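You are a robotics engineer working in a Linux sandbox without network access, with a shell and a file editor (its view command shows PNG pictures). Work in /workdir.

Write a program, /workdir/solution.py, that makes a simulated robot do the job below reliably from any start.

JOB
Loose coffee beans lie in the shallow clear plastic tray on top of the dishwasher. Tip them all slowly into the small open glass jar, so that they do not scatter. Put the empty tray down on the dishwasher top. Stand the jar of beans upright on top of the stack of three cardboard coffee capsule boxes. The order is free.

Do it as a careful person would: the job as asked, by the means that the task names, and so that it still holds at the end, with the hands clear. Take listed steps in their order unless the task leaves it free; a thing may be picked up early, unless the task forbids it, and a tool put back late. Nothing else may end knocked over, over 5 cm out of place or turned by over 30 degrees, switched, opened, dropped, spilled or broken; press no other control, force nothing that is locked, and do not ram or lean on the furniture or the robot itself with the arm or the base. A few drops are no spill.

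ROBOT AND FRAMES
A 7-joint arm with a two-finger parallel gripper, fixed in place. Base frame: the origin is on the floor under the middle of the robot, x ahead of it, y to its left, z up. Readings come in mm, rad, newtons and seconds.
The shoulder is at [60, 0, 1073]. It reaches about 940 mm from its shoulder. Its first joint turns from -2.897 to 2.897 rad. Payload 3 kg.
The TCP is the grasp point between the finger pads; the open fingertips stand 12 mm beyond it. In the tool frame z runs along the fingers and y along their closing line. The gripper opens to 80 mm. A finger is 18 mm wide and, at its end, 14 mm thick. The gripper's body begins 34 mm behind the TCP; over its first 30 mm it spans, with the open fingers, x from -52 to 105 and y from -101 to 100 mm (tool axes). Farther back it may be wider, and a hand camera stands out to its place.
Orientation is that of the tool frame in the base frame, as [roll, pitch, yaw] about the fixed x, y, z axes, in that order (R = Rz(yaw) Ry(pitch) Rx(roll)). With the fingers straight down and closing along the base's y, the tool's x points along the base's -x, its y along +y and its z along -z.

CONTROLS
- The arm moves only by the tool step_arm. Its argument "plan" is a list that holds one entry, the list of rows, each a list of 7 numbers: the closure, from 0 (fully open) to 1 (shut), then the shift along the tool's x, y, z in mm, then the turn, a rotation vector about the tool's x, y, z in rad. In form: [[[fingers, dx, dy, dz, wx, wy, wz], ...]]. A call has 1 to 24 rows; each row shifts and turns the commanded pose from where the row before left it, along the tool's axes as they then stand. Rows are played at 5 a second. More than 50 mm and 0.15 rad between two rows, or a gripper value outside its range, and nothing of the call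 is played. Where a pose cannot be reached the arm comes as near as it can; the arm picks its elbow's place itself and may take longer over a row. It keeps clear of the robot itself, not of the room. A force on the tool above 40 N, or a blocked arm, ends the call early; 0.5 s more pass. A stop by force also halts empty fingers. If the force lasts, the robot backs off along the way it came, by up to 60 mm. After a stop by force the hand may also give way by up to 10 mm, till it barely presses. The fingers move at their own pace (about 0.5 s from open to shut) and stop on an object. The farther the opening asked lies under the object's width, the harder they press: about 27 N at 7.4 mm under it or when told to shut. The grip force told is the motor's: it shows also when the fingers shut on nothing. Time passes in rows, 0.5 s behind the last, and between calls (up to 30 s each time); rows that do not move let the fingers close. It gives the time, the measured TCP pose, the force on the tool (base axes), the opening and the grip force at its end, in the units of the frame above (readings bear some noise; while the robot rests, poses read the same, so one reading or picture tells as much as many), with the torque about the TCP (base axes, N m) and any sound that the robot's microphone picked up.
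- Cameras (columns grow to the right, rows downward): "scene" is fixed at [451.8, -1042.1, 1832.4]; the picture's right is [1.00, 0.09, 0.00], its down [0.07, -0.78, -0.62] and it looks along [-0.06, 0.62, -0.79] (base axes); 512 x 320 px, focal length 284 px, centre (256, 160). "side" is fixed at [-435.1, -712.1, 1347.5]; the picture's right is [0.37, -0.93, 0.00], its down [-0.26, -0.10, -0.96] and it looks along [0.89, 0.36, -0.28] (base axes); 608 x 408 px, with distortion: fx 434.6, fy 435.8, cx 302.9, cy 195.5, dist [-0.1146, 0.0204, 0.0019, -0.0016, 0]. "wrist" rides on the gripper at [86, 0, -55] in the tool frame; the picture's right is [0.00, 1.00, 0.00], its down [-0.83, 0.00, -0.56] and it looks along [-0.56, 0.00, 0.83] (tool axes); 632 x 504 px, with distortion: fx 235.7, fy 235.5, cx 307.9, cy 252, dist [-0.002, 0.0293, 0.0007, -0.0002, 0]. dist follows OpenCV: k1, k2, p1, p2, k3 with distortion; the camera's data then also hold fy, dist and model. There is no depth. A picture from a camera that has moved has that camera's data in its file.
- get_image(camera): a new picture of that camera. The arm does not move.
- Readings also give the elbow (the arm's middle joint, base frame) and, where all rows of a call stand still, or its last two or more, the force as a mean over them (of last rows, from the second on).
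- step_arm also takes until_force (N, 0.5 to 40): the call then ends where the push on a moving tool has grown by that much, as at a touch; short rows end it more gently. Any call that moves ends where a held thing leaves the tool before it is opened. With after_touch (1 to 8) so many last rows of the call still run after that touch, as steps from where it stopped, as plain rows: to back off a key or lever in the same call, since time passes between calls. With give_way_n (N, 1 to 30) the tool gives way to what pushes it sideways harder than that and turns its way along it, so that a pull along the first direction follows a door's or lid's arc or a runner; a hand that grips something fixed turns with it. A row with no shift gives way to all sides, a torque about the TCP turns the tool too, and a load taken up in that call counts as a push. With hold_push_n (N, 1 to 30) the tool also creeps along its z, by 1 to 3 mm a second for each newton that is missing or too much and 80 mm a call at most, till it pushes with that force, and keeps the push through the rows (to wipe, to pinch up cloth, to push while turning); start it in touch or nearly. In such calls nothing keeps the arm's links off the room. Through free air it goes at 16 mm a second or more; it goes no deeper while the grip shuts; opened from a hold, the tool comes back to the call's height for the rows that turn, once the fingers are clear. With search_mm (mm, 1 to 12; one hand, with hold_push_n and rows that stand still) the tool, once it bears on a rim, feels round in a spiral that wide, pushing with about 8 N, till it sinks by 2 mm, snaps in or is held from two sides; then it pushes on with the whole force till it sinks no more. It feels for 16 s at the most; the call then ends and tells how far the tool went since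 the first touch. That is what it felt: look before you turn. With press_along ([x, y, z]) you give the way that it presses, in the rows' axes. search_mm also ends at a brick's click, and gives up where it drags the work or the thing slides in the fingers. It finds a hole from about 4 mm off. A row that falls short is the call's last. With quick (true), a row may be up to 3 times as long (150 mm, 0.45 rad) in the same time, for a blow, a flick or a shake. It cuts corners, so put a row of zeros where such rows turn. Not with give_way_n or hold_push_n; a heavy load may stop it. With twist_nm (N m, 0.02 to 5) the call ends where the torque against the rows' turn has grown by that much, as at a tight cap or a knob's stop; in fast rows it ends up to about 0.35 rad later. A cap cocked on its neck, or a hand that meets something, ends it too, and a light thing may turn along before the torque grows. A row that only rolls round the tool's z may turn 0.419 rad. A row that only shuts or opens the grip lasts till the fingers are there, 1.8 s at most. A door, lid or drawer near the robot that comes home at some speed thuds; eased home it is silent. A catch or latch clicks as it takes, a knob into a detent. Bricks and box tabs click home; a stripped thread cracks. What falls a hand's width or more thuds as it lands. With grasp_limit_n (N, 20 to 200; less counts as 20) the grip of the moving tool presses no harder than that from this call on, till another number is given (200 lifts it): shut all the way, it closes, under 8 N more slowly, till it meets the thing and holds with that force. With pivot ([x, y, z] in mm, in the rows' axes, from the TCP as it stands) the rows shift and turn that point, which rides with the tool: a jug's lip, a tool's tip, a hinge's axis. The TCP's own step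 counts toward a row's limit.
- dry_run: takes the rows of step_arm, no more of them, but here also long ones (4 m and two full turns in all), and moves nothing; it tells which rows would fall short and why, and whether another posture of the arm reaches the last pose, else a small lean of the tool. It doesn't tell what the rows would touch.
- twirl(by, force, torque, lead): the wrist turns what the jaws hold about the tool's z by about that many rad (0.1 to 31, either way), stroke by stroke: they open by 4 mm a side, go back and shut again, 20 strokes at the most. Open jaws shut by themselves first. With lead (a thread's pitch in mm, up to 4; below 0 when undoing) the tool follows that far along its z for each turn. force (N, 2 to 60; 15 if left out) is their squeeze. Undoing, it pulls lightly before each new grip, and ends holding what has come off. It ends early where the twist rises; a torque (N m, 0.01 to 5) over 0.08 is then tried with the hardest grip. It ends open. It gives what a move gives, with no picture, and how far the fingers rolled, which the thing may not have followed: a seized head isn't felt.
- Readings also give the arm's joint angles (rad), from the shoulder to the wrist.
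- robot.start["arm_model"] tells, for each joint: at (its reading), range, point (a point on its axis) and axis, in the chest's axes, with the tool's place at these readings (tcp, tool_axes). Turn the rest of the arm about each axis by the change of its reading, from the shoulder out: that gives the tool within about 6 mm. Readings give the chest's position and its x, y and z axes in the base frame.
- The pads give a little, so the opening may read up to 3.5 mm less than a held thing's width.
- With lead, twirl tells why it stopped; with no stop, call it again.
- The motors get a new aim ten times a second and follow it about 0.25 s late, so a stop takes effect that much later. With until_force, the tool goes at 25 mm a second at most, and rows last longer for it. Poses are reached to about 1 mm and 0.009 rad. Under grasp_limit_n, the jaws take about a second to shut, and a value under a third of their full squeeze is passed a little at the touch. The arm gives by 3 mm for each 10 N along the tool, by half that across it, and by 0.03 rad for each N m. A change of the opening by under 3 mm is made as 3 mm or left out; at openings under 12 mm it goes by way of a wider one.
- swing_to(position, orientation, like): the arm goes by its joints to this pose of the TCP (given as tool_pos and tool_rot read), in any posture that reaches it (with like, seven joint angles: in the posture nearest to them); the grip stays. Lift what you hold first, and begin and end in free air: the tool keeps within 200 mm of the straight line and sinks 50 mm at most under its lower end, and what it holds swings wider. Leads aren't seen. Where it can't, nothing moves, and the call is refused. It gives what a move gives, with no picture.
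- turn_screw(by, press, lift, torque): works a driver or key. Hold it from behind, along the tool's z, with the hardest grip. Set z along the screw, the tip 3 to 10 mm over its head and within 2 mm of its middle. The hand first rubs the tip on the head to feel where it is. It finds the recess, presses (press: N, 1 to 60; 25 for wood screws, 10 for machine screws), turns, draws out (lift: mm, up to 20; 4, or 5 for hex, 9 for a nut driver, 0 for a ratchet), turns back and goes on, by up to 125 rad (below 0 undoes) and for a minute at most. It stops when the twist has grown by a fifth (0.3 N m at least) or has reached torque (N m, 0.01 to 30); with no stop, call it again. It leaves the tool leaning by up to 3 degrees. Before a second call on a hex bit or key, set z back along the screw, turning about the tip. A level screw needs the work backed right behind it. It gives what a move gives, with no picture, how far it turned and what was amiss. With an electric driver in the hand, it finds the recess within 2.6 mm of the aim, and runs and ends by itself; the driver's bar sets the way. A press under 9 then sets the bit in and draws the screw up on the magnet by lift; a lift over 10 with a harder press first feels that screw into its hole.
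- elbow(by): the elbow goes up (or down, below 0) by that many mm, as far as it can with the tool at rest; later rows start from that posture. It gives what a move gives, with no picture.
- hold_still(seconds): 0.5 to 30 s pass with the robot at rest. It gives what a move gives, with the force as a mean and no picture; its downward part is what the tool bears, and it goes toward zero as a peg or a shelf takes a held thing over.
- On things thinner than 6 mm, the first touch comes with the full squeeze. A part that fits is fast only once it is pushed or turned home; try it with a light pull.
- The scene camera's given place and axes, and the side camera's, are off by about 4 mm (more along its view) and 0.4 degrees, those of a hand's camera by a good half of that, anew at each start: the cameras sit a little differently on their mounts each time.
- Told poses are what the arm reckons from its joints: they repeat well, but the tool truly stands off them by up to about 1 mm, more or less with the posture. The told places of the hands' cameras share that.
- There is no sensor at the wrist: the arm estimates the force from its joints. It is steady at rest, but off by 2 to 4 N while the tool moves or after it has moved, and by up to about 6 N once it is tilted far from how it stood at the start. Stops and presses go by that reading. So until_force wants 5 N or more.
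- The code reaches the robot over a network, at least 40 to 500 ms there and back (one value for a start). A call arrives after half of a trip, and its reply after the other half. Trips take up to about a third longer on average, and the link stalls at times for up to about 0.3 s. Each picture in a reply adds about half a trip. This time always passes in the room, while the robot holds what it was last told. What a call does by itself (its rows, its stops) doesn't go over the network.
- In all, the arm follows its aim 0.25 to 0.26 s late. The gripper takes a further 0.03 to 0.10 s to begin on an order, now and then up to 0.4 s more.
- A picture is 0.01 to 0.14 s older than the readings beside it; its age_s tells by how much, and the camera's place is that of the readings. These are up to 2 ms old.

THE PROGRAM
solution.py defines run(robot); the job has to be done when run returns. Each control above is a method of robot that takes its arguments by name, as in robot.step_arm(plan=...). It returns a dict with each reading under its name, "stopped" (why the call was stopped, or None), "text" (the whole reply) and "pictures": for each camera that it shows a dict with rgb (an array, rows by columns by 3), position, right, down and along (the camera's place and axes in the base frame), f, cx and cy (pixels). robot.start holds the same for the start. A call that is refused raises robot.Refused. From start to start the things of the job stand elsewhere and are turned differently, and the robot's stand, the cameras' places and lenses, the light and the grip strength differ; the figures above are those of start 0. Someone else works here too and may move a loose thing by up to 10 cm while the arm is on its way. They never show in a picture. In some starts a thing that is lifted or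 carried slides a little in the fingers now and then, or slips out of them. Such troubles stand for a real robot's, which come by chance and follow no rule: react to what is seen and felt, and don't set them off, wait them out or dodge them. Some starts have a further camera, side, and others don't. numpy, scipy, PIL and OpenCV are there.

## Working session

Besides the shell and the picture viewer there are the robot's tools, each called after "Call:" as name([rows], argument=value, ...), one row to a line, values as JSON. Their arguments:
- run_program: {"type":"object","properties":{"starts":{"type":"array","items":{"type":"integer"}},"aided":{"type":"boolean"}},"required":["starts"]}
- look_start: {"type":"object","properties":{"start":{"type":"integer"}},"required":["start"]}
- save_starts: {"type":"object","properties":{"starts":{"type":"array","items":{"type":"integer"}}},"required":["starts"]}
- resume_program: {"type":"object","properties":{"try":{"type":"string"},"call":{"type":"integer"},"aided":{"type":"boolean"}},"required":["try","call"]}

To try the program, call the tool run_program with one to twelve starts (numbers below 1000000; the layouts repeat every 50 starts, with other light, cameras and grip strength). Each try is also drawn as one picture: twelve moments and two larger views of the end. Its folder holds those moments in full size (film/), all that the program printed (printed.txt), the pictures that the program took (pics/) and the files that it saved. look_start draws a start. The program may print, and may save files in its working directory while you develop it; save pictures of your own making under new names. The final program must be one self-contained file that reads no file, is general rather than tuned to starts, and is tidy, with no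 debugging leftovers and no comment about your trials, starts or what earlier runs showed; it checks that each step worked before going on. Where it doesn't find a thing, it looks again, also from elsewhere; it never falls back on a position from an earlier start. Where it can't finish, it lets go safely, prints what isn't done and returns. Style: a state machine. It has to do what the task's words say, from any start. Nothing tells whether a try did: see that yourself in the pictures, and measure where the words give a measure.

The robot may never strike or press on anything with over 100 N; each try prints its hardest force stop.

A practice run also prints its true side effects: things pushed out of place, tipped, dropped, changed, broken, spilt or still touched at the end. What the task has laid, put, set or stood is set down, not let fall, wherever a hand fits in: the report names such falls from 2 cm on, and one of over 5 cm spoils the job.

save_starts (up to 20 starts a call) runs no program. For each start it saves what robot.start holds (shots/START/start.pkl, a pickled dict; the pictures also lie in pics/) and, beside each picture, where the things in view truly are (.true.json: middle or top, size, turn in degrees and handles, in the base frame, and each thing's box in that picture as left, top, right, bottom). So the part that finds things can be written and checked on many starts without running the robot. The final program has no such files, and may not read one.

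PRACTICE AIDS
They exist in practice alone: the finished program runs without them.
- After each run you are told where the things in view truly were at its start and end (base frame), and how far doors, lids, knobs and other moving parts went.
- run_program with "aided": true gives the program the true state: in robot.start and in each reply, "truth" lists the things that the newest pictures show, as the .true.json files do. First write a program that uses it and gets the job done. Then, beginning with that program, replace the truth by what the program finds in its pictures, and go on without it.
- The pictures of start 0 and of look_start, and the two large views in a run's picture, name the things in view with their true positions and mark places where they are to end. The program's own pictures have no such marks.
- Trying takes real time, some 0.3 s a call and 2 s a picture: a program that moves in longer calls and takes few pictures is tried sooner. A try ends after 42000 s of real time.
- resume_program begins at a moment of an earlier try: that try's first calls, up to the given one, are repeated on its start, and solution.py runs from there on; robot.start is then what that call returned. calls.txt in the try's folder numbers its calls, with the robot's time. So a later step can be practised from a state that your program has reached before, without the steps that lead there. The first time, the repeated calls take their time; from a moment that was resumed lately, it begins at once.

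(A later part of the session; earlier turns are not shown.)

Call:
run_program(starts=[335,336,337,338,339,340,341,342,343,344,345,346])

```text
start 335: the program ran to its end; ended at 224 s after 137 calls; force stops 0; side effects: none; picture: runs/042_start335/film.png
truly, at the start (base frame, mm): food box middle [298.0, -672.0, 880.0], turned -23.0 degrees; yoghurt jar middle [415.0, -457.0, 885.0], turned 99.0 degrees; dishwasher top top [335.0, -590.0, 850.0], turned -90.0 degrees; sealed box of medium roast capsules middle [738.0, -367.0, 1072.0], turned -90.0 degrees
truly, at the end (base frame, mm): food box middle [318.0, -621.0, 880.0], turned 1.0 degrees; yoghurt jar middle [720.0, -369.0, 1152.0], turned 99.0 degrees; dishwasher top top [335.0, -590.0, 850.0], turned -90.0 degrees; sealed box of medium roast capsules middle [738.0, -367.0, 1072.0], turned -90.0 degrees; kettle switch middle [502.0, -707.0, 888.0], turned to 0.0 degrees (shut 0.0, open 14.0); capsule lid middle [550.0, -592.0, 1099.0], turned to -0.0 degrees (shut 0.0, open 85.0); kettle lid middle [573.0, -786.0, 1074.0], turned to -0.0 degrees (shut 0.0, open 82.0); glass kettle middle [551.0, -761.0, 973.0], turned 132.0 degrees; coffee machine middle [619.0, -601.0, 973.0], turned -97.0 degrees; kettle base middle [575.0, -788.0, 861.0], turned 132.0 degrees; coffee machine lungo button middle [657.0, -637.0, 1098.0], slid to -0.0 (shut 0.0, open 3.0); coffee machine espresso button middle [661.0, -606.0, 1098.0], slid to -0.0 (shut 0.0, open 3.0); coffee machine power button middle [665.0, -575.0, 1098.0], slid to -0.0 (shut 0.0, open 3.0); dishwasher start button middle [213.0, -418.0, 792.0], slid to -0.0 (shut 0.0, open 3.0); dishwasher programme dial middle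 [206.0, -368.0, 790.0], turned to 0.0 degrees (shut 0.0, open 120.0); water tank lid middle [734.0, -615.0, 1093.0], turned -90.0 degrees
truly, parts that move: capsule lid turns from 0 (shut) to 85 (open) degrees: -0 at the start, -0 to -0 on the way, -0 at the end; coffee machine power button slides from 0 (shut) to 3 (open) mm: -0 at the start, -0 to -0 on the way, -0 at the end; coffee machine espresso button slides from 0 (shut) to 3 (open) mm: -0 at the start, -0 to -0 on the way, -0 at the end; coffee machine lungo button slides from 0 (shut) to 3 (open) mm: -0 at the start, -0 to -0 on the way, -0 at the end; kettle lid turns from 0 (shut) to 82 (open) degrees: -0 at the start, -0 to -0 on the way, -0 at the end; kettle switch turns from 0 (shut) to 14 (open) degrees: 0 at the start, 0 to 0 on the way, 0 at the end; dishwasher start button slides from 0 (shut) to 3 (open) mm: -0 at the start, -0 to -0 on the way, -0 at the end; dishwasher programme dial turns from 0 (shut) to 120 (open) degrees: 0 at the start, 0 to 0 on the way, 0 at the end

start 336: the program ran to its end; ended at 219 s after 134 calls; force stops 0; side effects: none; picture: runs/042_start336/film.png
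truly, at the start (base frame, mm): food box middle [305.0, -737.0, 880.0], turned 106.0 degrees; yoghurt jar middle [276.0, -279.0, 885.0], turned 161.0 degrees; dishwasher top top [335.0, -540.0, 850.0], turned -90.0 degrees; sealed box of medium roast capsules middle [738.0, -317.0, 1072.0], turned -90.0 degrees
truly, at the end (base frame, mm): food box middle [319.0, -488.0, 880.0], turned 59.0 degrees; yoghurt jar middle [718.0, -320.0, 1152.0], turned 160.0 degrees; dishwasher top top [335.0, -540.0, 850.0], turned -90.0 degrees; sealed box of medium roast capsules middle [739.0, -317.0, 1072.0], turned -90.0 degrees; kettle switch middle [502.0, -657.0, 888.0], turned to 0.0 degrees (shut 0.0, open 14.0); capsule lid middle [550.0, -542.0, 1099.0], turned to -0.0 degrees (shut 0.0, open 85.0); kettle lid middle [573.0, -736.0, 1074.0], turned to -0.0 degrees (shut 0.0, open 82.0); glass kettle middle [551.0, -711.0, 973.0], turned 132.0 degrees; coffee machine middle [619.0, -551.0, 973.0], turned -97.0 degrees; kettle base middle [575.0, -738.0, 861.0], turned 132.0 degrees; coffee machine lungo button middle [657.0, -587.0, 1098.0], slid to -0.0 (shut 0.0, open 3.0); coffee machine espresso button middle [661.0, -556.0, 1098.0], slid to -0.0 (shut 0.0, open 3.0); coffee machine power button middle [665.0, -525.0, 1098.0], slid to -0.0 (shut 0.0, open 3.0); dishwasher programme dial middle [206.0, -318.0, 790.0], turned to 0.0 degrees (shut 0.0, open 120.0); water tank lid middle [734.0, -565.0, 1093.0], turned -90.0 degrees; coffee machine water tank middle [734.0, -565.0, 977.0], turned -90.0 degrees
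truly, parts that move: capsule lid turns from 0 (shut) to 85 (open) degrees: -0 at the start, -0 to -0 on the way, -0 at the end; coffee machine power button slides from 0 (shut) to 3 (open) mm: -0 at the start, -0 to -0 on the way, -0 at the end; coffee machine espresso button slides from 0 (shut) to 3 (open) mm: -0 at the start, -0 to -0 on the way, -0 at the end; coffee machine lungo button slides from 0 (shut) to 3 (open) mm: -0 at the start, -0 to -0 on the way, -0 at the end; kettle lid turns from 0 (shut) to 82 (open) degrees: -0 at the start, -0 to -0 on the way, -0 at the end; kettle switch turns from 0 (shut) to 14 (open) degrees: 0 at the start, 0 to 0 on the way, 0 at the end; dishwasher programme dial turns from 0 (shut) to 120 (open) degrees: 0 at the start, 0 to 0 on the way, 0 at the end; dishwasher door turns from 0 (shut) to 88 (open) degrees: 0 at the start, 0 to 0 on the way, 0 at the end

start 337: the program ran to its end; ended at 194 s after 121 calls; force stops 0; side effects: none; picture: runs/042_start337/film.png
truly, at the start (base frame, mm): food box middle [343.0, -625.0, 880.0], turned 76.0 degrees; yoghurt jar middle [338.0, -371.0, 885.0], turned 14.0 degrees; dishwasher top top [335.0, -540.0, 850.0], turned -90.0 degrees; sealed box of medium roast capsules middle [738.0, -317.0, 1072.0], turned -90.0 degrees; tap spout middle [702.0, 225.0, 1122.0], turned to 0.0 degrees (shut 0.0, open 60.0)
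truly, at the end (base frame, mm): food box middle [318.0, -641.0, 880.0], turned 60.0 degrees; yoghurt jar middle [720.0, -317.0, 1152.0], turned 14.0 degrees; dishwasher top top [335.0, -540.0, 850.0], turned -90.0 degrees; sealed box of medium roast capsules middle [738.0, -317.0, 1072.0], turned -90.0 degrees; kettle switch middle [502.0, -657.0, 888.0], turned to 0.0 degrees (shut 0.0, open 14.0); capsule lid middle [550.0, -542.0, 1099.0], turned to -0.0 degrees (shut 0.0, open 85.0); kettle lid middle [573.0, -736.0, 1074.0], turned to -0.0 degrees (shut 0.0, open 82.0); glass kettle middle [551.0, -711.0, 973.0], turned 132.0 degrees; coffee machine middle [619.0, -551.0, 973.0], turned -97.0 degrees; kettle base middle [575.0, -738.0, 861.0], turned 132.0 degrees; dishwasher start button middle [213.0, -368.0, 792.0], slid to -0.0 (shut 0.0, open 3.0); dishwasher programme dial middle [206.0, -318.0, 790.0], turned to 0.0 degrees (shut 0.0, open 120.0); water tank lid middle [734.0, -565.0, 1093.0], turned -90.0 degrees; coffee machine water tank middle [734.0, -565.0, 977.0], turned -90.0 degrees; dishwasher power button middle [213.0, -268.0, 792.0], slid to -0.0 (shut 0.0, open 3.0)
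truly, parts that move: tap spout turns from 0 (shut) to 60 (open) degrees: 0 at the start, 0 to 0 on the way, 0 at the end; capsule lid turns from 0 (shut) to 85 (open) degrees: -0 at the start, -0 to -0 on the way, -0 at the end; coffee machine espresso button slides from 0 (shut) to 3 (open) mm: -0 at the start, -0 to -0 on the way, -0 at the end; coffee machine power button slides from 0 (shut) to 3 (open) mm: -0 at the start, -0 to -0 on the way, -0 at the end; coffee machine lungo button slides from 0 (shut) to 3 (open) mm: -0 at the start, -0 to -0 on the way, -0 at the end; kettle lid turns from 0 (shut) to 82 (open) degrees: -0 at the start, -0 to -0 on the way, -0 at the end; kettle switch turns from 0 (shut) to 14 (open) degrees: 0 at the start, 0 to 0 on the way, 0 at the end; dishwasher start button slides from 0 (shut) to 3 (open) mm: -0 at the start, -0 to -0 on the way, -0 at the end

start 338: the program ran to its end; ended at 251 s after 138 calls; force stops 0; side effects: none; picture: runs/042_start338/film.png
truly, at the start (base frame, mm): food box middle [330.0, -641.0, 880.0], turned 152.0 degrees; yoghurt jar middle [419.0, -306.0, 885.0], turned 27.0 degrees; dishwasher top top [385.0, -540.0, 850.0], turned -90.0 degrees; sealed box of medium roast capsules middle [788.0, -317.0, 1072.0], turned -90.0 degrees; tap spout middle [752.0, 225.0, 1122.0], turned to 0.0 degrees (shut 0.0, open 60.0)
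truly, at the end (base frame, mm): food box middle [393.0, -573.0, 880.0], turned -89.0 degrees; yoghurt jar middle [771.0, -318.0, 1152.0], turned 27.0 degrees; dishwasher top top [385.0, -540.0, 850.0], turned -90.0 degrees; sealed box of medium roast capsules middle [788.0, -317.0, 1072.0], turned -90.0 degrees; kettle switch middle [552.0, -657.0, 888.0], turned to 0.0 degrees (shut 0.0, open 14.0); capsule lid middle [600.0, -542.0, 1099.0], turned to -0.0 degrees (shut 0.0, open 85.0); kettle lid middle [622.0, -736.0, 1074.0], turned to -0.0 degrees (shut 0.0, open 82.0); glass kettle middle [601.0, -711.0, 973.0], turned 132.0 degrees; coffee machine middle [669.0, -551.0, 973.0], turned -97.0 degrees; kettle base middle [625.0, -738.0, 861.0], turned 132.0 degrees; dishwasher start button middle [262.0, -368.0, 792.0], slid to -0.0 (shut 0.0, open 3.0); dishwasher programme dial middle [256.0, -318.0, 790.0], turned to 0.0 degrees (shut 0.0, open 120.0); water tank lid middle [784.0, -566.0, 1093.0], turned -90.0 degrees; coffee machine water tank middle [784.0, -566.0, 977.0], turned -90.0 degrees; dishwasher power button middle [262.0, -268.0, 792.0], slid to -0.0 (shut 0.0, open 3.0)
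truly, parts that move: tap spout turns from 0 (shut) to 60 (open) degrees: 0 at the start, 0 to 0 on the way, 0 at the end; capsule lid turns from 0 (shut) to 85 (open) degrees: -0 at the start, -0 to -0 on the way, -0 at the end; coffee machine power button slides from 0 (shut) to 3 (open) mm: -0 at the start, -0 to -0 on the way, -0 at the end; coffee machine espresso button slides from 0 (shut) to 3 (open) mm: -0 at the start, -0 to -0 on the way, -0 at the end; coffee machine lungo button slides from 0 (shut) to 3 (open) mm: -0 at the start, -0 to -0 on the way, -0 at the end; kettle lid turns from 0 (shut) to 82 (open) degrees: -0 at the start, -0 to -0 on the way, -0 at the end; kettle switch turns from 0 (shut) to 14 (open) degrees: 0 at the start, 0 to 0 on the way, 0 at the end; dishwasher start button slides from 0 (shut) to 3 (open) mm: -0 at the start, -0 to -0 on the way, -0 at the end
move_jar: the jar is no longer where it was

start 339: the program ran to its end; ended at 242 s after 149 calls; force stops 0; side effects: none; picture: runs/042_start339/film.png
truly, at the start (base frame, mm): food box middle [220.0, -561.0, 880.0], turned -98.0 degrees; yoghurt jar middle [269.0, -339.0, 885.0], turned 132.0 degrees; dishwasher top top [285.0, -540.0, 850.0], turned -90.0 degrees; sealed box of medium roast capsules middle [688.0, -317.0, 1072.0], turned -90.0 degrees
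truly, at the end (base frame, mm): food box middle [270.0, -643.0, 880.0], turned -122.0 degrees; yoghurt jar middle [670.0, -318.0, 1152.0], turned 133.0 degrees; dishwasher top top [285.0, -540.0, 850.0], turned -90.0 degrees; sealed box of medium roast capsules middle [688.0, -318.0, 1072.0], turned -90.0 degrees; kettle switch middle [452.0, -657.0, 888.0], turned to 0.0 degrees (shut 0.0, open 14.0); kettle lid middle [522.0, -736.0, 1074.0], turned to -0.0 degrees (shut 0.0, open 82.0); glass kettle middle [501.0, -711.0, 973.0], turned 132.0 degrees; capsule lid middle [500.0, -542.0, 1099.0], turned to -0.0 degrees (shut 0.0, open 85.0); kettle base middle [525.0, -738.0, 861.0], turned 132.0 degrees; coffee machine middle [569.0, -551.0, 973.0], turned -97.0 degrees; dishwasher start button middle [162.0, -368.0, 792.0], slid to -0.0 (shut 0.0, open 3.0); coffee machine lungo button middle [607.0, -587.0, 1098.0], slid to -0.0 (shut 0.0, open 3.0); coffee machine espresso button middle [611.0, -556.0, 1098.0], slid to -0.0 (shut 0.0, open 3.0); dishwasher programme dial middle [156.0, -318.0, 790.0], turned to 0.0 degrees (shut 0.0, open 120.0)
truly, parts that move: capsule lid turns from 0 (shut) to 85 (open) degrees: -0 at the start, -0 to -0 on the way, -0 at the end; coffee machine power button slides from 0 (shut) to 3 (open) mm: -0 at the start, -0 to -0 on the way, -0 at the end; coffee machine espresso button slides from 0 (shut) to 3 (open) mm: -0 at the start, -0 to -0 on the way, -0 at the end; coffee machine lungo button slides from 0 (shut) to 3 (open) mm: -0 at the start, -0 to -0 on the way, -0 at the end; kettle lid turns from 0 (shut) to 82 (open) degrees: -0 at the start, -0 to -0 on the way, -0 at the end; kettle switch turns from 0 (shut)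 to 14 (open) degrees: 0 at the start, 0 to 0 on the way, 0 at the end; dishwasher start button slides from 0 (shut) to 3 (open) mm: -0 at the start, -0 to -0 on the way, -0 at the end; dishwasher programme dial turns from 0 (shut) to 120 (open) degrees: 0 at the start, 0 to 0 on the way, 0 at the end
fetch_tray: the tray slid in the fingers

start 340: the program ran to its end; ended at 232 s after 135 calls; force stops 0; side effects: none; picture: runs/042_start340/film.png
truly, at the start (base frame, mm): food box middle [331.0, -520.0, 880.0], turned 110.0 degrees; yoghurt jar middle [444.0, -324.0, 885.0], turned 106.0 degrees; dishwasher top top [385.0, -490.0, 850.0], turned -90.0 degrees; sealed box of medium roast capsules middle [788.0, -267.0, 1072.0], turned -90.0 degrees; tap spout middle [752.0, 275.0, 1122.0], turned to 0.0 degrees (shut 0.0, open 60.0)
truly, at the end (base frame, mm): food box middle [371.0, -591.0, 880.0], turned 90.0 degrees; yoghurt jar middle [770.0, -268.0, 1152.0], turned 106.0 degrees; dishwasher top top [385.0, -490.0, 850.0], turned -90.0 degrees; sealed box of medium roast capsules middle [788.0, -268.0, 1072.0], turned -90.0 degrees; kettle switch middle [552.0, -607.0, 888.0], turned to 0.0 degrees (shut 0.0, open 14.0); capsule lid middle [600.0, -492.0, 1099.0], turned to -0.0 degrees (shut 0.0, open 85.0); kettle lid middle [622.0, -686.0, 1074.0], turned to -0.0 degrees (shut 0.0, open 82.0); glass kettle middle [601.0, -661.0, 973.0], turned 132.0 degrees; coffee machine middle [669.0, -501.0, 973.0], turned -97.0 degrees; kettle base middle [625.0, -688.0, 861.0], turned 132.0 degrees; water tank lid middle [784.0, -516.0, 1093.0], turned -90.0 degrees; coffee machine water tank middle [784.0, -516.0, 977.0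], turned -90.0 degrees
truly, parts that move: tap spout turns from 0 (shut) to 60 (open) degrees: 0 at the start, 0 to 0 on the way, 0 at the end; capsule lid turns from 0 (shut) to 85 (open) degrees: -0 at the start, -0 to -0 on the way, -0 at the end; coffee machine power button slides from 0 (shut) to 3 (open) mm: -0 at the start, -0 to -0 on the way, -0 at the end; coffee machine espresso button slides from 0 (shut) to 3 (open) mm: -0 at the start, -0 to -0 on the way, -0 at the end; coffee machine lungo button slides from 0 (shut) to 3 (open) mm: -0 at the start, -0 to -0 on the way, -0 at the end; kettle lid turns from 0 (shut) to 82 (open) degrees: -0 at the start, -0 to -0 on the way, -0 at the end; kettle switch turns from 0 (shut) to 14 (open) degrees: 0 at the start, 0 to 0 on the way, 0 at the end; dishwasher programme dial turns from 0 (shut) to 120 (open) degrees: 0 at the start, 0 to 0 on the way, 0 at the end

start 341: the program ran to its end; ended at 273 s after 136 calls; force stops 0; side effects: none; picture: runs/042_start341/film.png
truly, at the start (base frame, mm): food box middle [340.0, -658.0, 880.0], turned -162.0 degrees; yoghurt jar middle [326.0, -529.0, 885.0], turned -158.0 degrees; dishwasher top top [385.0, -540.0, 850.0], turned -90.0 degrees; sealed box of medium roast capsules middle [788.0, -317.0, 1072.0], turned -90.0 degrees
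truly, at the end (base frame, mm): food box middle [372.0, -645.0, 880.0], turned -119.0 degrees; yoghurt jar middle [772.0, -316.0, 1152.0], turned -157.0 degrees; dishwasher top top [385.0, -540.0, 850.0], turned -90.0 degrees; sealed box of medium roast capsules middle [789.0, -317.0, 1072.0], turned -90.0 degrees; dishwasher start button middle [263.0, -368.0, 792.0], slid to -0.0 (shut 0.0, open 3.0); dishwasher programme dial middle [256.0, -318.0, 790.0], turned to 0.0 degrees (shut 0.0, open 120.0); dishwasher power button middle [263.0, -268.0, 792.0], slid to -0.0 (shut 0.0, open 3.0); kettle switch middle [552.0, -657.0, 888.0], turned to 0.0 degrees (shut 0.0, open 14.0); capsule lid middle [600.0, -542.0, 1099.0], turned to -0.0 degrees (shut 0.0, open 85.0); coffee machine middle [669.0, -551.0, 973.0], turned -97.0 degrees; glass kettle middle [601.0, -711.0, 973.0], turned 132.0 degrees; kettle lid middle [623.0, -736.0, 1074.0], turned to -0.0 degrees (shut 0.0, open 82.0); kettle base middle [625.0, -738.0, 861.0], turned 132.0 degrees
truly, parts that move: capsule lid turns from 0 (shut) to 85 (open) degrees: -0 at the start, -0 to -0 on the way, -0 at the end; coffee machine espresso button slides from 0 (shut) to 3 (open) mm: -0 at the start, -0 to -0 on the way, -0 at the end; coffee machine lungo button slides from 0 (shut) to 3 (open) mm: -0 at the start, -0 to -0 on the way, -0 at the end; coffee machine power button slides from 0 (shut) to 3 (open) mm: -0 at the start, -0 to -0 on the way, -0 at the end; kettle lid turns from 0 (shut) to 82 (open) degrees: -0 at the start, -0 to -0 on the way, -0 at the end; kettle switch turns from 0 (shut) to 14 (open) degrees: 0 at the start, 0 to 0 on the way, 0 at the end; dishwasher start button slides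 from 0 (shut) to 3 (open) mm: -0 at the start, -0 to -0 on the way, -0 at the end; dishwasher programme dial turns from 0 (shut) to 120 (open) degrees: 0 at the start, 0 to 0 on the way, 0 at the end

start 342: the program ran to its end; ended at 226 s after 136 calls; force stops 0; side effects: none; picture: runs/042_start342/film.png
truly, at the start (base frame, mm): food box middle [331.0, -583.0, 880.0], turned 173.0 degrees; yoghurt jar middle [323.0, -457.0, 885.0], turned -29.0 degrees; dishwasher top top [385.0, -490.0, 850.0], turned -90.0 degrees; sealed box of medium roast capsules middle [788.0, -267.0, 1072.0], turned -90.0 degrees; capsule lid middle [600.0, -492.0, 1099.0], turned to -0.0 degrees (shut 0.0, open 85.0)
truly, at the end (base frame, mm): food box middle [369.0, -593.0, 880.0], turned -89.0 degrees; yoghurt jar middle [772.0, -268.0, 1152.0], turned -28.0 degrees; dishwasher top top [385.0, -490.0, 850.0], turned -90.0 degrees; sealed box of medium roast capsules middle [789.0, -268.0, 1072.0], turned -90.0 degrees; kettle switch middle [552.0, -607.0, 888.0], turned to 0.0 degrees (shut 0.0, open 14.0); capsule lid middle [600.0, -492.0, 1099.0], turned to -0.0 degrees (shut 0.0, open 85.0); kettle lid middle [622.0, -686.0, 1074.0], turned to -0.0 degrees (shut 0.0, open 82.0); glass kettle middle [601.0, -661.0, 973.0], turned 132.0 degrees; coffee machine middle [669.0, -501.0, 973.0], turned -97.0 degrees; kettle base middle [625.0, -688.0, 861.0], turned 132.0 degrees; dishwasher start button middle [262.0, -318.0, 792.0], slid to -0.0 (shut 0.0, open 3.0); dishwasher programme dial middle [256.0, -268.0, 790.0], turned to 0.0 degrees (shut 0.0, open 120.0); water tank lid middle [784.0, -516.0, 1093.0], turned -90.0 degrees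; coffee machine water tank middle [784.0, -516.0, 977.0], turned -90.0 degrees; dishwasher power button middle [262.0, -218.0, 792.0], slid to -0.0 (shut 0.0, open 3.0)
truly, parts that move: capsule lid turns from 0 (shut) to 85 (open) degrees: -0 at the start, -0 to -0 on the way, -0 at the end; coffee machine espresso button slides from 0 (shut) to 3 (open) mm: -0 at the start, -0 to -0 on the way, -0 at the end; coffee machine power button slides from 0 (shut) to 3 (open) mm: -0 at the start, -0 to -0 on the way, -0 at the end; coffee machine lungo button slides from 0 (shut) to 3 (open) mm: -0 at the start, -0 to -0 on the way, -0 at the end; kettle lid turns from 0 (shut) to 82 (open) degrees: -0 at the start, -0 to -0 on the way, -0 at the end; kettle switch turns from 0 (shut) to 14 (open) degrees: 0 at the start, 0 to 0 on the way, 0 at the end; dishwasher start button slides from 0 (shut) to 3 (open) mm: -0 at the start, -0 to -0 on the way, -0 at the end; dishwasher programme dial turns from 0 (shut) to 120 (open) degrees: 0 at the start, 0 to 0 on the way, 0 at the end

start 343: the program ran to its end; ended at 201 s after 127 calls; force stops 0; side effects: none; picture: runs/042_start343/film.png
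truly, at the start (base frame, mm): food box middle [334.0, -742.0, 880.0], turned 70.0 degrees; yoghurt jar middle [471.0, -325.0, 885.0], turned -43.0 degrees; dishwasher top top [385.0, -540.0, 850.0], turned -90.0 degrees; sealed box of medium roast capsules middle [788.0, -317.0, 1072.0], turned -90.0 degrees
truly, at the end (base frame, mm): food box middle [397.0, -710.0, 880.0], turned 120.0 degrees; yoghurt jar middle [770.0, -317.0, 1152.0], turned -43.0 degrees; dishwasher top top [385.0, -540.0, 850.0], turned -90.0 degrees; sealed box of medium roast capsules middle [789.0, -317.0, 1072.0], turned -90.0 degrees; kettle switch middle [552.0, -657.0, 888.0], turned to 0.0 degrees (shut 0.0, open 14.0); capsule lid middle [600.0, -542.0, 1099.0], turned to -0.0 degrees (shut 0.0, open 85.0); kettle lid middle [622.0, -736.0, 1074.0], turned to -0.0 degrees (shut 0.0, open 82.0); glass kettle middle [601.0, -711.0, 973.0], turned 132.0 degrees; coffee machine middle [669.0, -551.0, 973.0], turned -97.0 degrees; kettle base middle [625.0, -738.0, 861.0], turned 132.0 degrees; dishwasher start button middle [262.0, -368.0, 792.0], slid to -0.0 (shut 0.0, open 3.0); dishwasher programme dial middle [256.0, -318.0, 790.0], turned to 0.0 degrees (shut 0.0, open 120.0); water tank lid middle [784.0, -566.0, 1093.0], turned -90.0 degrees; coffee machine water tank middle [784.0, -566.0, 977.0], turned -90.0 degrees; dishwasher power button middle [262.0, -268.0, 792.0], slid to -0.0 (shut 0.0, open 3.0)
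truly, parts that move: capsule lid turns from 0 (shut) to 85 (open) degrees: -0 at the start, -0 to -0 on the way, -0 at the end; coffee machine lungo button slides from 0 (shut) to 3 (open) mm: -0 at the start, -0 to -0 on the way, -0 at the end; kettle lid turns from 0 (shut) to 82 (open) degrees: -0 at the start, -0 to -0 on the way, -0 at the end; kettle switch turns from 0 (shut) to 14 (open) degrees: 0 at the start, 0 to 0 on the way, 0 at the end; coffee machine espresso button slides from 0 (shut) to 3 (open) mm: -0 at the start, -0 to -0 on the way, -0 at the end; dishwasher start button slides from 0 (shut) to 3 (open) mm: -0 at the start, -0 to -0 on the way, -0 at the end; dishwasher programme dial turns from 0 (shut) to 120 (open) degrees: 0 at the start, 0 to 0 on the way, 0 at the end; dishwasher power button slides from 0 (shut) to 3 (open) mm: -0 at the start, -0 to -0 on the way, -0 at the end

start 344: the program ran to its end; ended at 216 s after 120 calls; force stops 0; side effects: none; picture: runs/042_start344/film.png
truly, at the start (base frame, mm): food box middle [286.0, -674.0, 880.0], turned 169.0 degrees; yoghurt jar middle [267.0, -306.0, 885.0], turned -134.0 degrees; dishwasher top top [335.0, -490.0, 850.0], turned -90.0 degrees; sealed box of medium roast capsules middle [738.0, -267.0, 1072.0], turned -90.0 degrees; capsule lid middle [550.0, -492.0, 1099.0], turned to -0.0 degrees (shut 0.0, open 85.0); coffee machine power button middle [665.0, -476.0, 1098.0], slid to -0.0 (shut 0.0, open 3.0); coffee machine espresso button middle [661.0, -506.0, 1098.0], slid to -0.0 (shut 0.0, open 3.0); coffee machine lungo button middle [657.0, -537.0, 1098.0], slid to -0.0 (shut 0.0, open 3.0)
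truly, at the end (base frame, mm): food box middle [322.0, -519.0, 880.0], turned 30.0 degrees; yoghurt jar middle [721.0, -268.0, 1152.0], turned -129.0 degrees; dishwasher top top [335.0, -490.0, 850.0], turned -90.0 degrees; sealed box of medium roast capsules middle [738.0, -267.0, 1072.0], turned -90.0 degrees; kettle switch middle [502.0, -607.0, 888.0], turned to 0.0 degrees (shut 0.0, open 14.0); capsule lid middle [550.0, -492.0, 1099.0], turned to -0.0 degrees (shut 0.0, open 85.0); kettle lid middle [572.0, -686.0, 1074.0], turned to -0.0 degrees (shut 0.0, open 82.0); glass kettle middle [551.0, -661.0, 973.0], turned 132.0 degrees; coffee machine middle [619.0, -501.0, 973.0], turned -97.0 degrees; kettle base middle [575.0, -688.0, 861.0], turned 132.0 degrees; coffee machine power button middle [665.0, -476.0, 1098.0], slid to -0.0 (shut 0.0, open 3.0); water tank lid middle [734.0, -516.0, 1093.0], turned -90.0 degrees; coffee machine water tank middle [734.0, -516.0, 977.0], turned -90.0 degrees
truly, parts that move: capsule lid turns from 0 (shut) to 85 (open) degrees: -0 at the start, -0 to -0 on the way, -0 at the end; coffee machine power button slides from 0 (shut) to 3 (open) mm: -0 at the start, -0 to -0 on the way, -0 at the end; coffee machine espresso button slides from 0 (shut) to 3 (open) mm: -0 at the start, -0 to -0 on the way, -0 at the end; coffee machine lungo button slides from 0 (shut) to 3 (open) mm: -0 at the start, -0 to -0 on the way, -0 at the end; kettle lid turns from 0 (shut) to 82 (open) degrees: -0 at the start, -0 to -0 on the way, -0 at the end; kettle switch turns from 0 (shut) to 14 (open) degrees: 0 at the start, 0 to 0 on the way, 0 at the end; dishwasher programme dial turns from 0 (shut) to 120 (open) degrees: 0 at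 the start, 0 to 0 on the way, 0 at the end; dishwasher start button slides from 0 (shut) to 3 (open) mm: -0 at the start, -0 to -0 on the way, -0 at the end

start 345: the program ran to its end; ended at 205 s after 139 calls; force stops 0; side effects: none; picture: runs/042_start345/film.png
truly, at the start (base frame, mm): food box middle [664.0, 290.0, 880.0], turned -49.0 degrees; yoghurt jar middle [403.0, 357.0, 885.0], turned 29.0 degrees; dishwasher top top [490.0, 335.0, 850.0], turned 0.0 degrees; sealed box of medium roast capsules middle [267.0, 738.0, 1072.0], turned 0.0 degrees
truly, at the end (base frame, mm): food box middle [660.0, 324.0, 880.0], turned -150.0 degrees; yoghurt jar middle [269.0, 719.0, 1152.0], turned 30.0 degrees; dishwasher top top [490.0, 335.0, 850.0], turned 0.0 degrees; sealed box of medium roast capsules middle [267.0, 739.0, 1072.0], turned 0.0 degrees; sealed box of mild roast capsules middle [269.0, 738.0, 983.0], turned 1.0 degrees; coffee machine plug middle [249.0, 845.0, 1121.0], turned 0.0 degrees; dishwasher plug middle [324.0, 845.0, 1121.0], turned 0.0 degrees; sealed box of dark roast capsules middle [267.0, 738.0, 894.0], turned 1.0 degrees; coffee machine power button middle [475.0, 665.0, 1098.0], slid to -0.0 (shut 0.0, open 3.0); kettle plug middle [398.0, 845.0, 1121.0], turned 0.0 degrees; coffee machine cord middle [315.0, 794.0, 913.0]; capsule lid middle [492.0, 550.0, 1099.0], turned to -0.0 degrees (shut 0.0, open 85.0); coffee machine espresso button middle [506.0, 661.0, 1098.0], slid to -0.0 (shut 0.0, open 3.0); dishwasher cord middle [332.0, 839.0, 944.0]; water tank lid middle [515.0, 734.0, 1093.0], turned 0.0 degrees; coffee machine lungo button middle [537.0, 657.0, 1098.0], slid to -0.0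 (shut 0.0, open 3.0)
truly, parts that move: capsule lid turns from 0 (shut) to 85 (open) degrees: -0 at the start, -0 to -0 on the way, -0 at the end; kettle lid turns from 0 (shut) to 82 (open) degrees: -0 at the start, -0 to -0 on the way, -0 at the end; coffee machine lungo button slides from 0 (shut) to 3 (open) mm: -0 at the start, -0 to -0 on the way, -0 at the end; coffee machine espresso button slides from 0 (shut) to 3 (open) mm: -0 at the start, -0 to -0 on the way, -0 at the end; coffee machine power button slides from 0 (shut) to 3 (open) mm: -0 at the start, -0 to -0 on the way, -0 at the end; kettle switch turns from 0 (shut) to 14 (open) degrees: 0 at the start, 0 to 0 on the way, 0 at the end; dishwasher programme dial turns from 0 (shut) to 120 (open) degrees: 0 at the start, 0 to 0 on the way, 0 at the end; dishwasher door turns from 0 (shut) to 88 (open) degrees: 0 at the start, 0 to 0 on the way, 0 at the end

start 346: the program ran to its end; ended at 198 s after 120 calls; force stops 0; side effects: none; picture: runs/042_start346/film.png
truly, at the start (base frame, mm): food box middle [273.0, -545.0, 880.0], turned -121.0 degrees; yoghurt jar middle [287.0, -362.0, 885.0], turned 91.0 degrees; dishwasher top top [335.0, -490.0, 850.0], turned -90.0 degrees; sealed box of medium roast capsules middle [738.0, -267.0, 1072.0], turned -90.0 degrees
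truly, at the end (base frame, mm): food box middle [321.0, -591.0, 880.0], turned -121.0 degrees; yoghurt jar middle [719.0, -269.0, 1152.0], turned 91.0 degrees; dishwasher top top [335.0, -490.0, 850.0], turned -90.0 degrees; sealed box of medium roast capsules middle [738.0, -267.0, 1072.0], turned -90.0 degrees; kettle switch middle [502.0, -607.0, 888.0], turned to 0.0 degrees (shut 0.0, open 14.0); capsule lid middle [550.0, -492.0, 1099.0], turned to -0.0 degrees (shut 0.0, open 85.0); kettle lid middle [573.0, -686.0, 1074.0], turned to -0.0 degrees (shut 0.0, open 82.0); glass kettle middle [551.0, -661.0, 973.0], turned 132.0 degrees; coffee machine middle [619.0, -501.0, 973.0], turned -97.0 degrees; kettle base middle [575.0, -688.0, 861.0], turned 132.0 degrees; dishwasher programme dial middle [206.0, -268.0, 790.0], turned to 0.0 degrees (shut 0.0, open 120.0); water tank lid middle [734.0, -515.0, 1093.0], turned -90.0 degrees; coffee machine water tank middle [734.0, -515.0, 977.0], turned -90.0 degrees
truly, parts that move: capsule lid turns from 0 (shut) to 85 (open) degrees: -0 at the start, -0 to -0 on the way, -0 at the end; coffee machine power button slides from 0 (shut) to 3 (open) mm: -0 at the start, -0 to -0 on the way, -0 at the end; coffee machine espresso button slides from 0 (shut) to 3 (open) mm: -0 at the start, -0 to -0 on the way, -0 at the end; coffee machine lungo button slides from 0 (shut) to 3 (open) mm: -0 at the start, -0 to -0 on the way, -0 at the end; kettle lid turns from 0 (shut) to 82 (open) degrees: -0 at the start, -0 to -0 on the way, -0 at the end; kettle switch turns from 0 (shut) to 14 (open) degrees: 0 at the start, 0 to 0 on the way, 0 at the end; dishwasher programme dial turns from 0 (shut) to 120 (open) degrees: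 0 at the start, 0 to 0 on the way, 0 at the end; dishwasher door turns from 0 (shut) to 88 (open) degrees: 0 at the start, 0 to 0 on the way, 0 at the end
```

```bash
cd /workdir && cmp solution.py v/final_D.py && echo same && python3 verify.py v/ver4.png 042_start33{5,6,7,8,9} 042_start340 && python3 verify.py v/ver5.png 042_start34{1,2,3,4,5,6} && python3 t_pourscore.py - '042_*' | tail -40
```

```text
same
042_start335 24:0.66(5) 70:0.67(3) 84:0.68(4)
042_start336 25:0.65(4) 70:0.58(4) 85:0.44(3)
042_start337 24:0.78(3) 69:0.73(1) 83:0.65(2)
042_start338 25:0.76(5) 70:0.74(1) 84:0.56(2)
042_start339 25:0.89(1) 69:0.78(1) 83:0.81(2)
042_start340 25:0.87(6) 70:0.77(2) 84:0.84(2)
042_start341 26:0.63(4) 70:0.71(2) 84:0.72(1)
042_start342 25:0.74(3) 70:0.73(3) 84:0.76(3)
042_start343 24:0.74(2) 69:0.74(2) 84:0.69(2)
042_start344 25:0.74(4) 70:0.70(2) 85:0.66(3)
042_start345 25:0.76(6) 70:0.75(2) 84:0.63(3)
042_start346 27:0.53(7) 71:0.49(2) 85:0.52(2)
```

```bash
cd /workdir && cat verify.py && cat count.py && ls
```

```text
# verify.py OUT run... : per run, the jar on the stack (two views) and a top-down mosaic of the closing sweep
from lib import *
import sys,warnings; warnings.simplefilter('ignore')
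C=np.eye(4); C[:3,:3]=np.array([[0,1,0],[-.829,0,-.559],[-.559,0,.829]]).T; C[:3,3]=EYE
def load(f):
    d=json.load(open(f)); d['rgb']=cv2.imread(f[:-5]+'.png'); return d
tiles=[]
for run in sys.argv[2:]:
    st,T=shot(int(run.split('start')[1])%50); top=truetop(T); jar=top@shift(STACK_SPOT)@shift(-18,0,12)
    fs=sorted(glob.glob(f'runs/{run}/pics/*wrist.json')); D=[load(f) for f in fs[-17:]]
    near=[d for d in D if d['position'][2]>1200 and np.linalg.norm(np.array(d['position'][:2])-jar[:2,3])<190][-2:]; near=(near*2)[:2]; crops=[]
    for d in near:
        p=Picture(d); u,v=p.project(jar[:3,3]); r=0.22*np.linalg.norm(p.project(jar[:3,3]+200*p.pose[:3,0])-[u,v])*1.3
        M=np.float32([[100/r,0,100-u*100/r],[0,100/r,100-v*100/r]]); crops.append(cv2.warpAffine(d['rgb'],M,(200,200),flags=cv2.INTER_CUBIC))
    ch=Chart(top,(-10,430,-320,450),1.1); L=[]
    for d in [d for d in D if abs(d['position'][2]-1110)<8 or abs(d['position'][2]-1180)<8 or d is D[-1]][-7:]:
        p=Picture(d); p.colour=d['rgb'].astype(np.float32); p.hide_hand(p.pose@inverse(C),80)
        pts=ch.points(2); im=p.read(pts,'colour'); w=np.linalg.norm(pts[...,:2]-p.pose[:2,3],axis=-1); w[np.isnan(im[...,0])]=1e9; L.append((im,w))
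    k=np.argmin([w for _,w in L],axis=0); m=np.nan_to_num(np.choose(k[...,None],[i for i,_ in L])).astype(np.uint8)[::-1,::-1]
    t=np.hstack([np.vstack(crops),m[:400]]); tiles.append(np.ascontiguousarray(t))
mont(tiles,2,sys.argv[1],labels=sys.argv[2:])
# count.py OUT runs...: the beans in the tray at first and in the jar at its last top-down view; lists bean pick-ups
from lib import *
import sys,warnings; warnings.simplefilter('ignore')
C=np.eye(4); C[:3,:3]=np.array([[0,1,0],[-.827,0,-.5622],[-.5622,0,.827]]).T; C[:3,3]=EYE
tiles=[]
for run in sys.argv[2:]:
    fs=sorted(glob.glob(f'runs/{run}/pics/*wrist.json')); tray=jar=None; low=[]
    d=json.load(open(fs[0])); d['rgb']=cv2.imread(fs[0][:-5]+'.png')[...,::-1]; off=camera_offset(d,Picture(d).pose@inverse(C))
    for f in fs:
        d=json.load(open(f)); cam=shift(d['position']); cam[:3,:3]=np.array([d['right'],d['down'],d['along']]).T; tool=cam@inverse(C)
        def pic():
            d['rgb']=cv2.imread(f[:-5]+'.png'); p=Picture(d,tool[:3,:3]@off); p.raw=d['rgb'].astype(np.float32); return p
        if abs(tool[2,3]-(850+12+65))<2.5 and tool[2,2]<-0.995: low.append(f[-14:-11])
        if tray is None:
            for side in (1,-1):
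                t=tool@inverse(pinch(side))
                if abs(t[2,3]-850)<4 and t[2,2]>0.995:
                    tray=pic().read(Chart(t,(-75,75,-42,42),0.3).points(3),'raw')
        if abs(d['position'][2]-1090)<4:
            p=pic(); j,s=refit(p,JAR_EDGES,flat(*d['position'][:2]),10)
            if s>0.6: jar=cv2.remap(p.raw,p.project(Chart(j,(-31.25,31.25,-31.25,31.25),0.125).points(4)).astype(np.float32),None,cv2.INTER_CUBIC)
    im=np.nan_to_num(np.hstack([tray,jar])).clip(0,255); tiles.append((255*(im/255)**0.6).astype(np.uint8)); print(run,'bean pick-ups at',low)
mont(tiles,2,sys.argv[1],labels=sys.argv[2:])
build.sh
calls.py
count.py
dev.py
dev_aided.py
dev_hook.py
dev_spy.py
exp1.py
exp2.py
exp_pad.py
exp_plan.py
exp_plan2.py
exp_plan3.py
exp_plan4.py
joints.py
lib.py
lib0.py
mkres2.py
mkresume.py
mont.py
pics
runs
shots
slip.sh
solution.py
src
start0
summ.py
t_arm.py
t_arm2.py
t_beans.py
t_cam.py
t_close.py
t_close2.py
t_det.py
t_end.py
t_fall.py
t_flip.py
t_flip2.py
t_full.py
t_grain.py
t_held.py
t_lip.py
t_lip2.py
t_lying.py
t_null.py
t_plan.py
t_pourscore.py
t_pourscore2.py
t_prof.py
t_r2.py
t_r3.py
t_room.py
t_room2.py
t_route.py
t_scan.py
t_slides.py
t_stack.py
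t_stray.py
t_stray2.py
t_stray3.py
t_v.py
t_var.py
topple.sh
topple2.sh
v
verify.py
vis0.py
```

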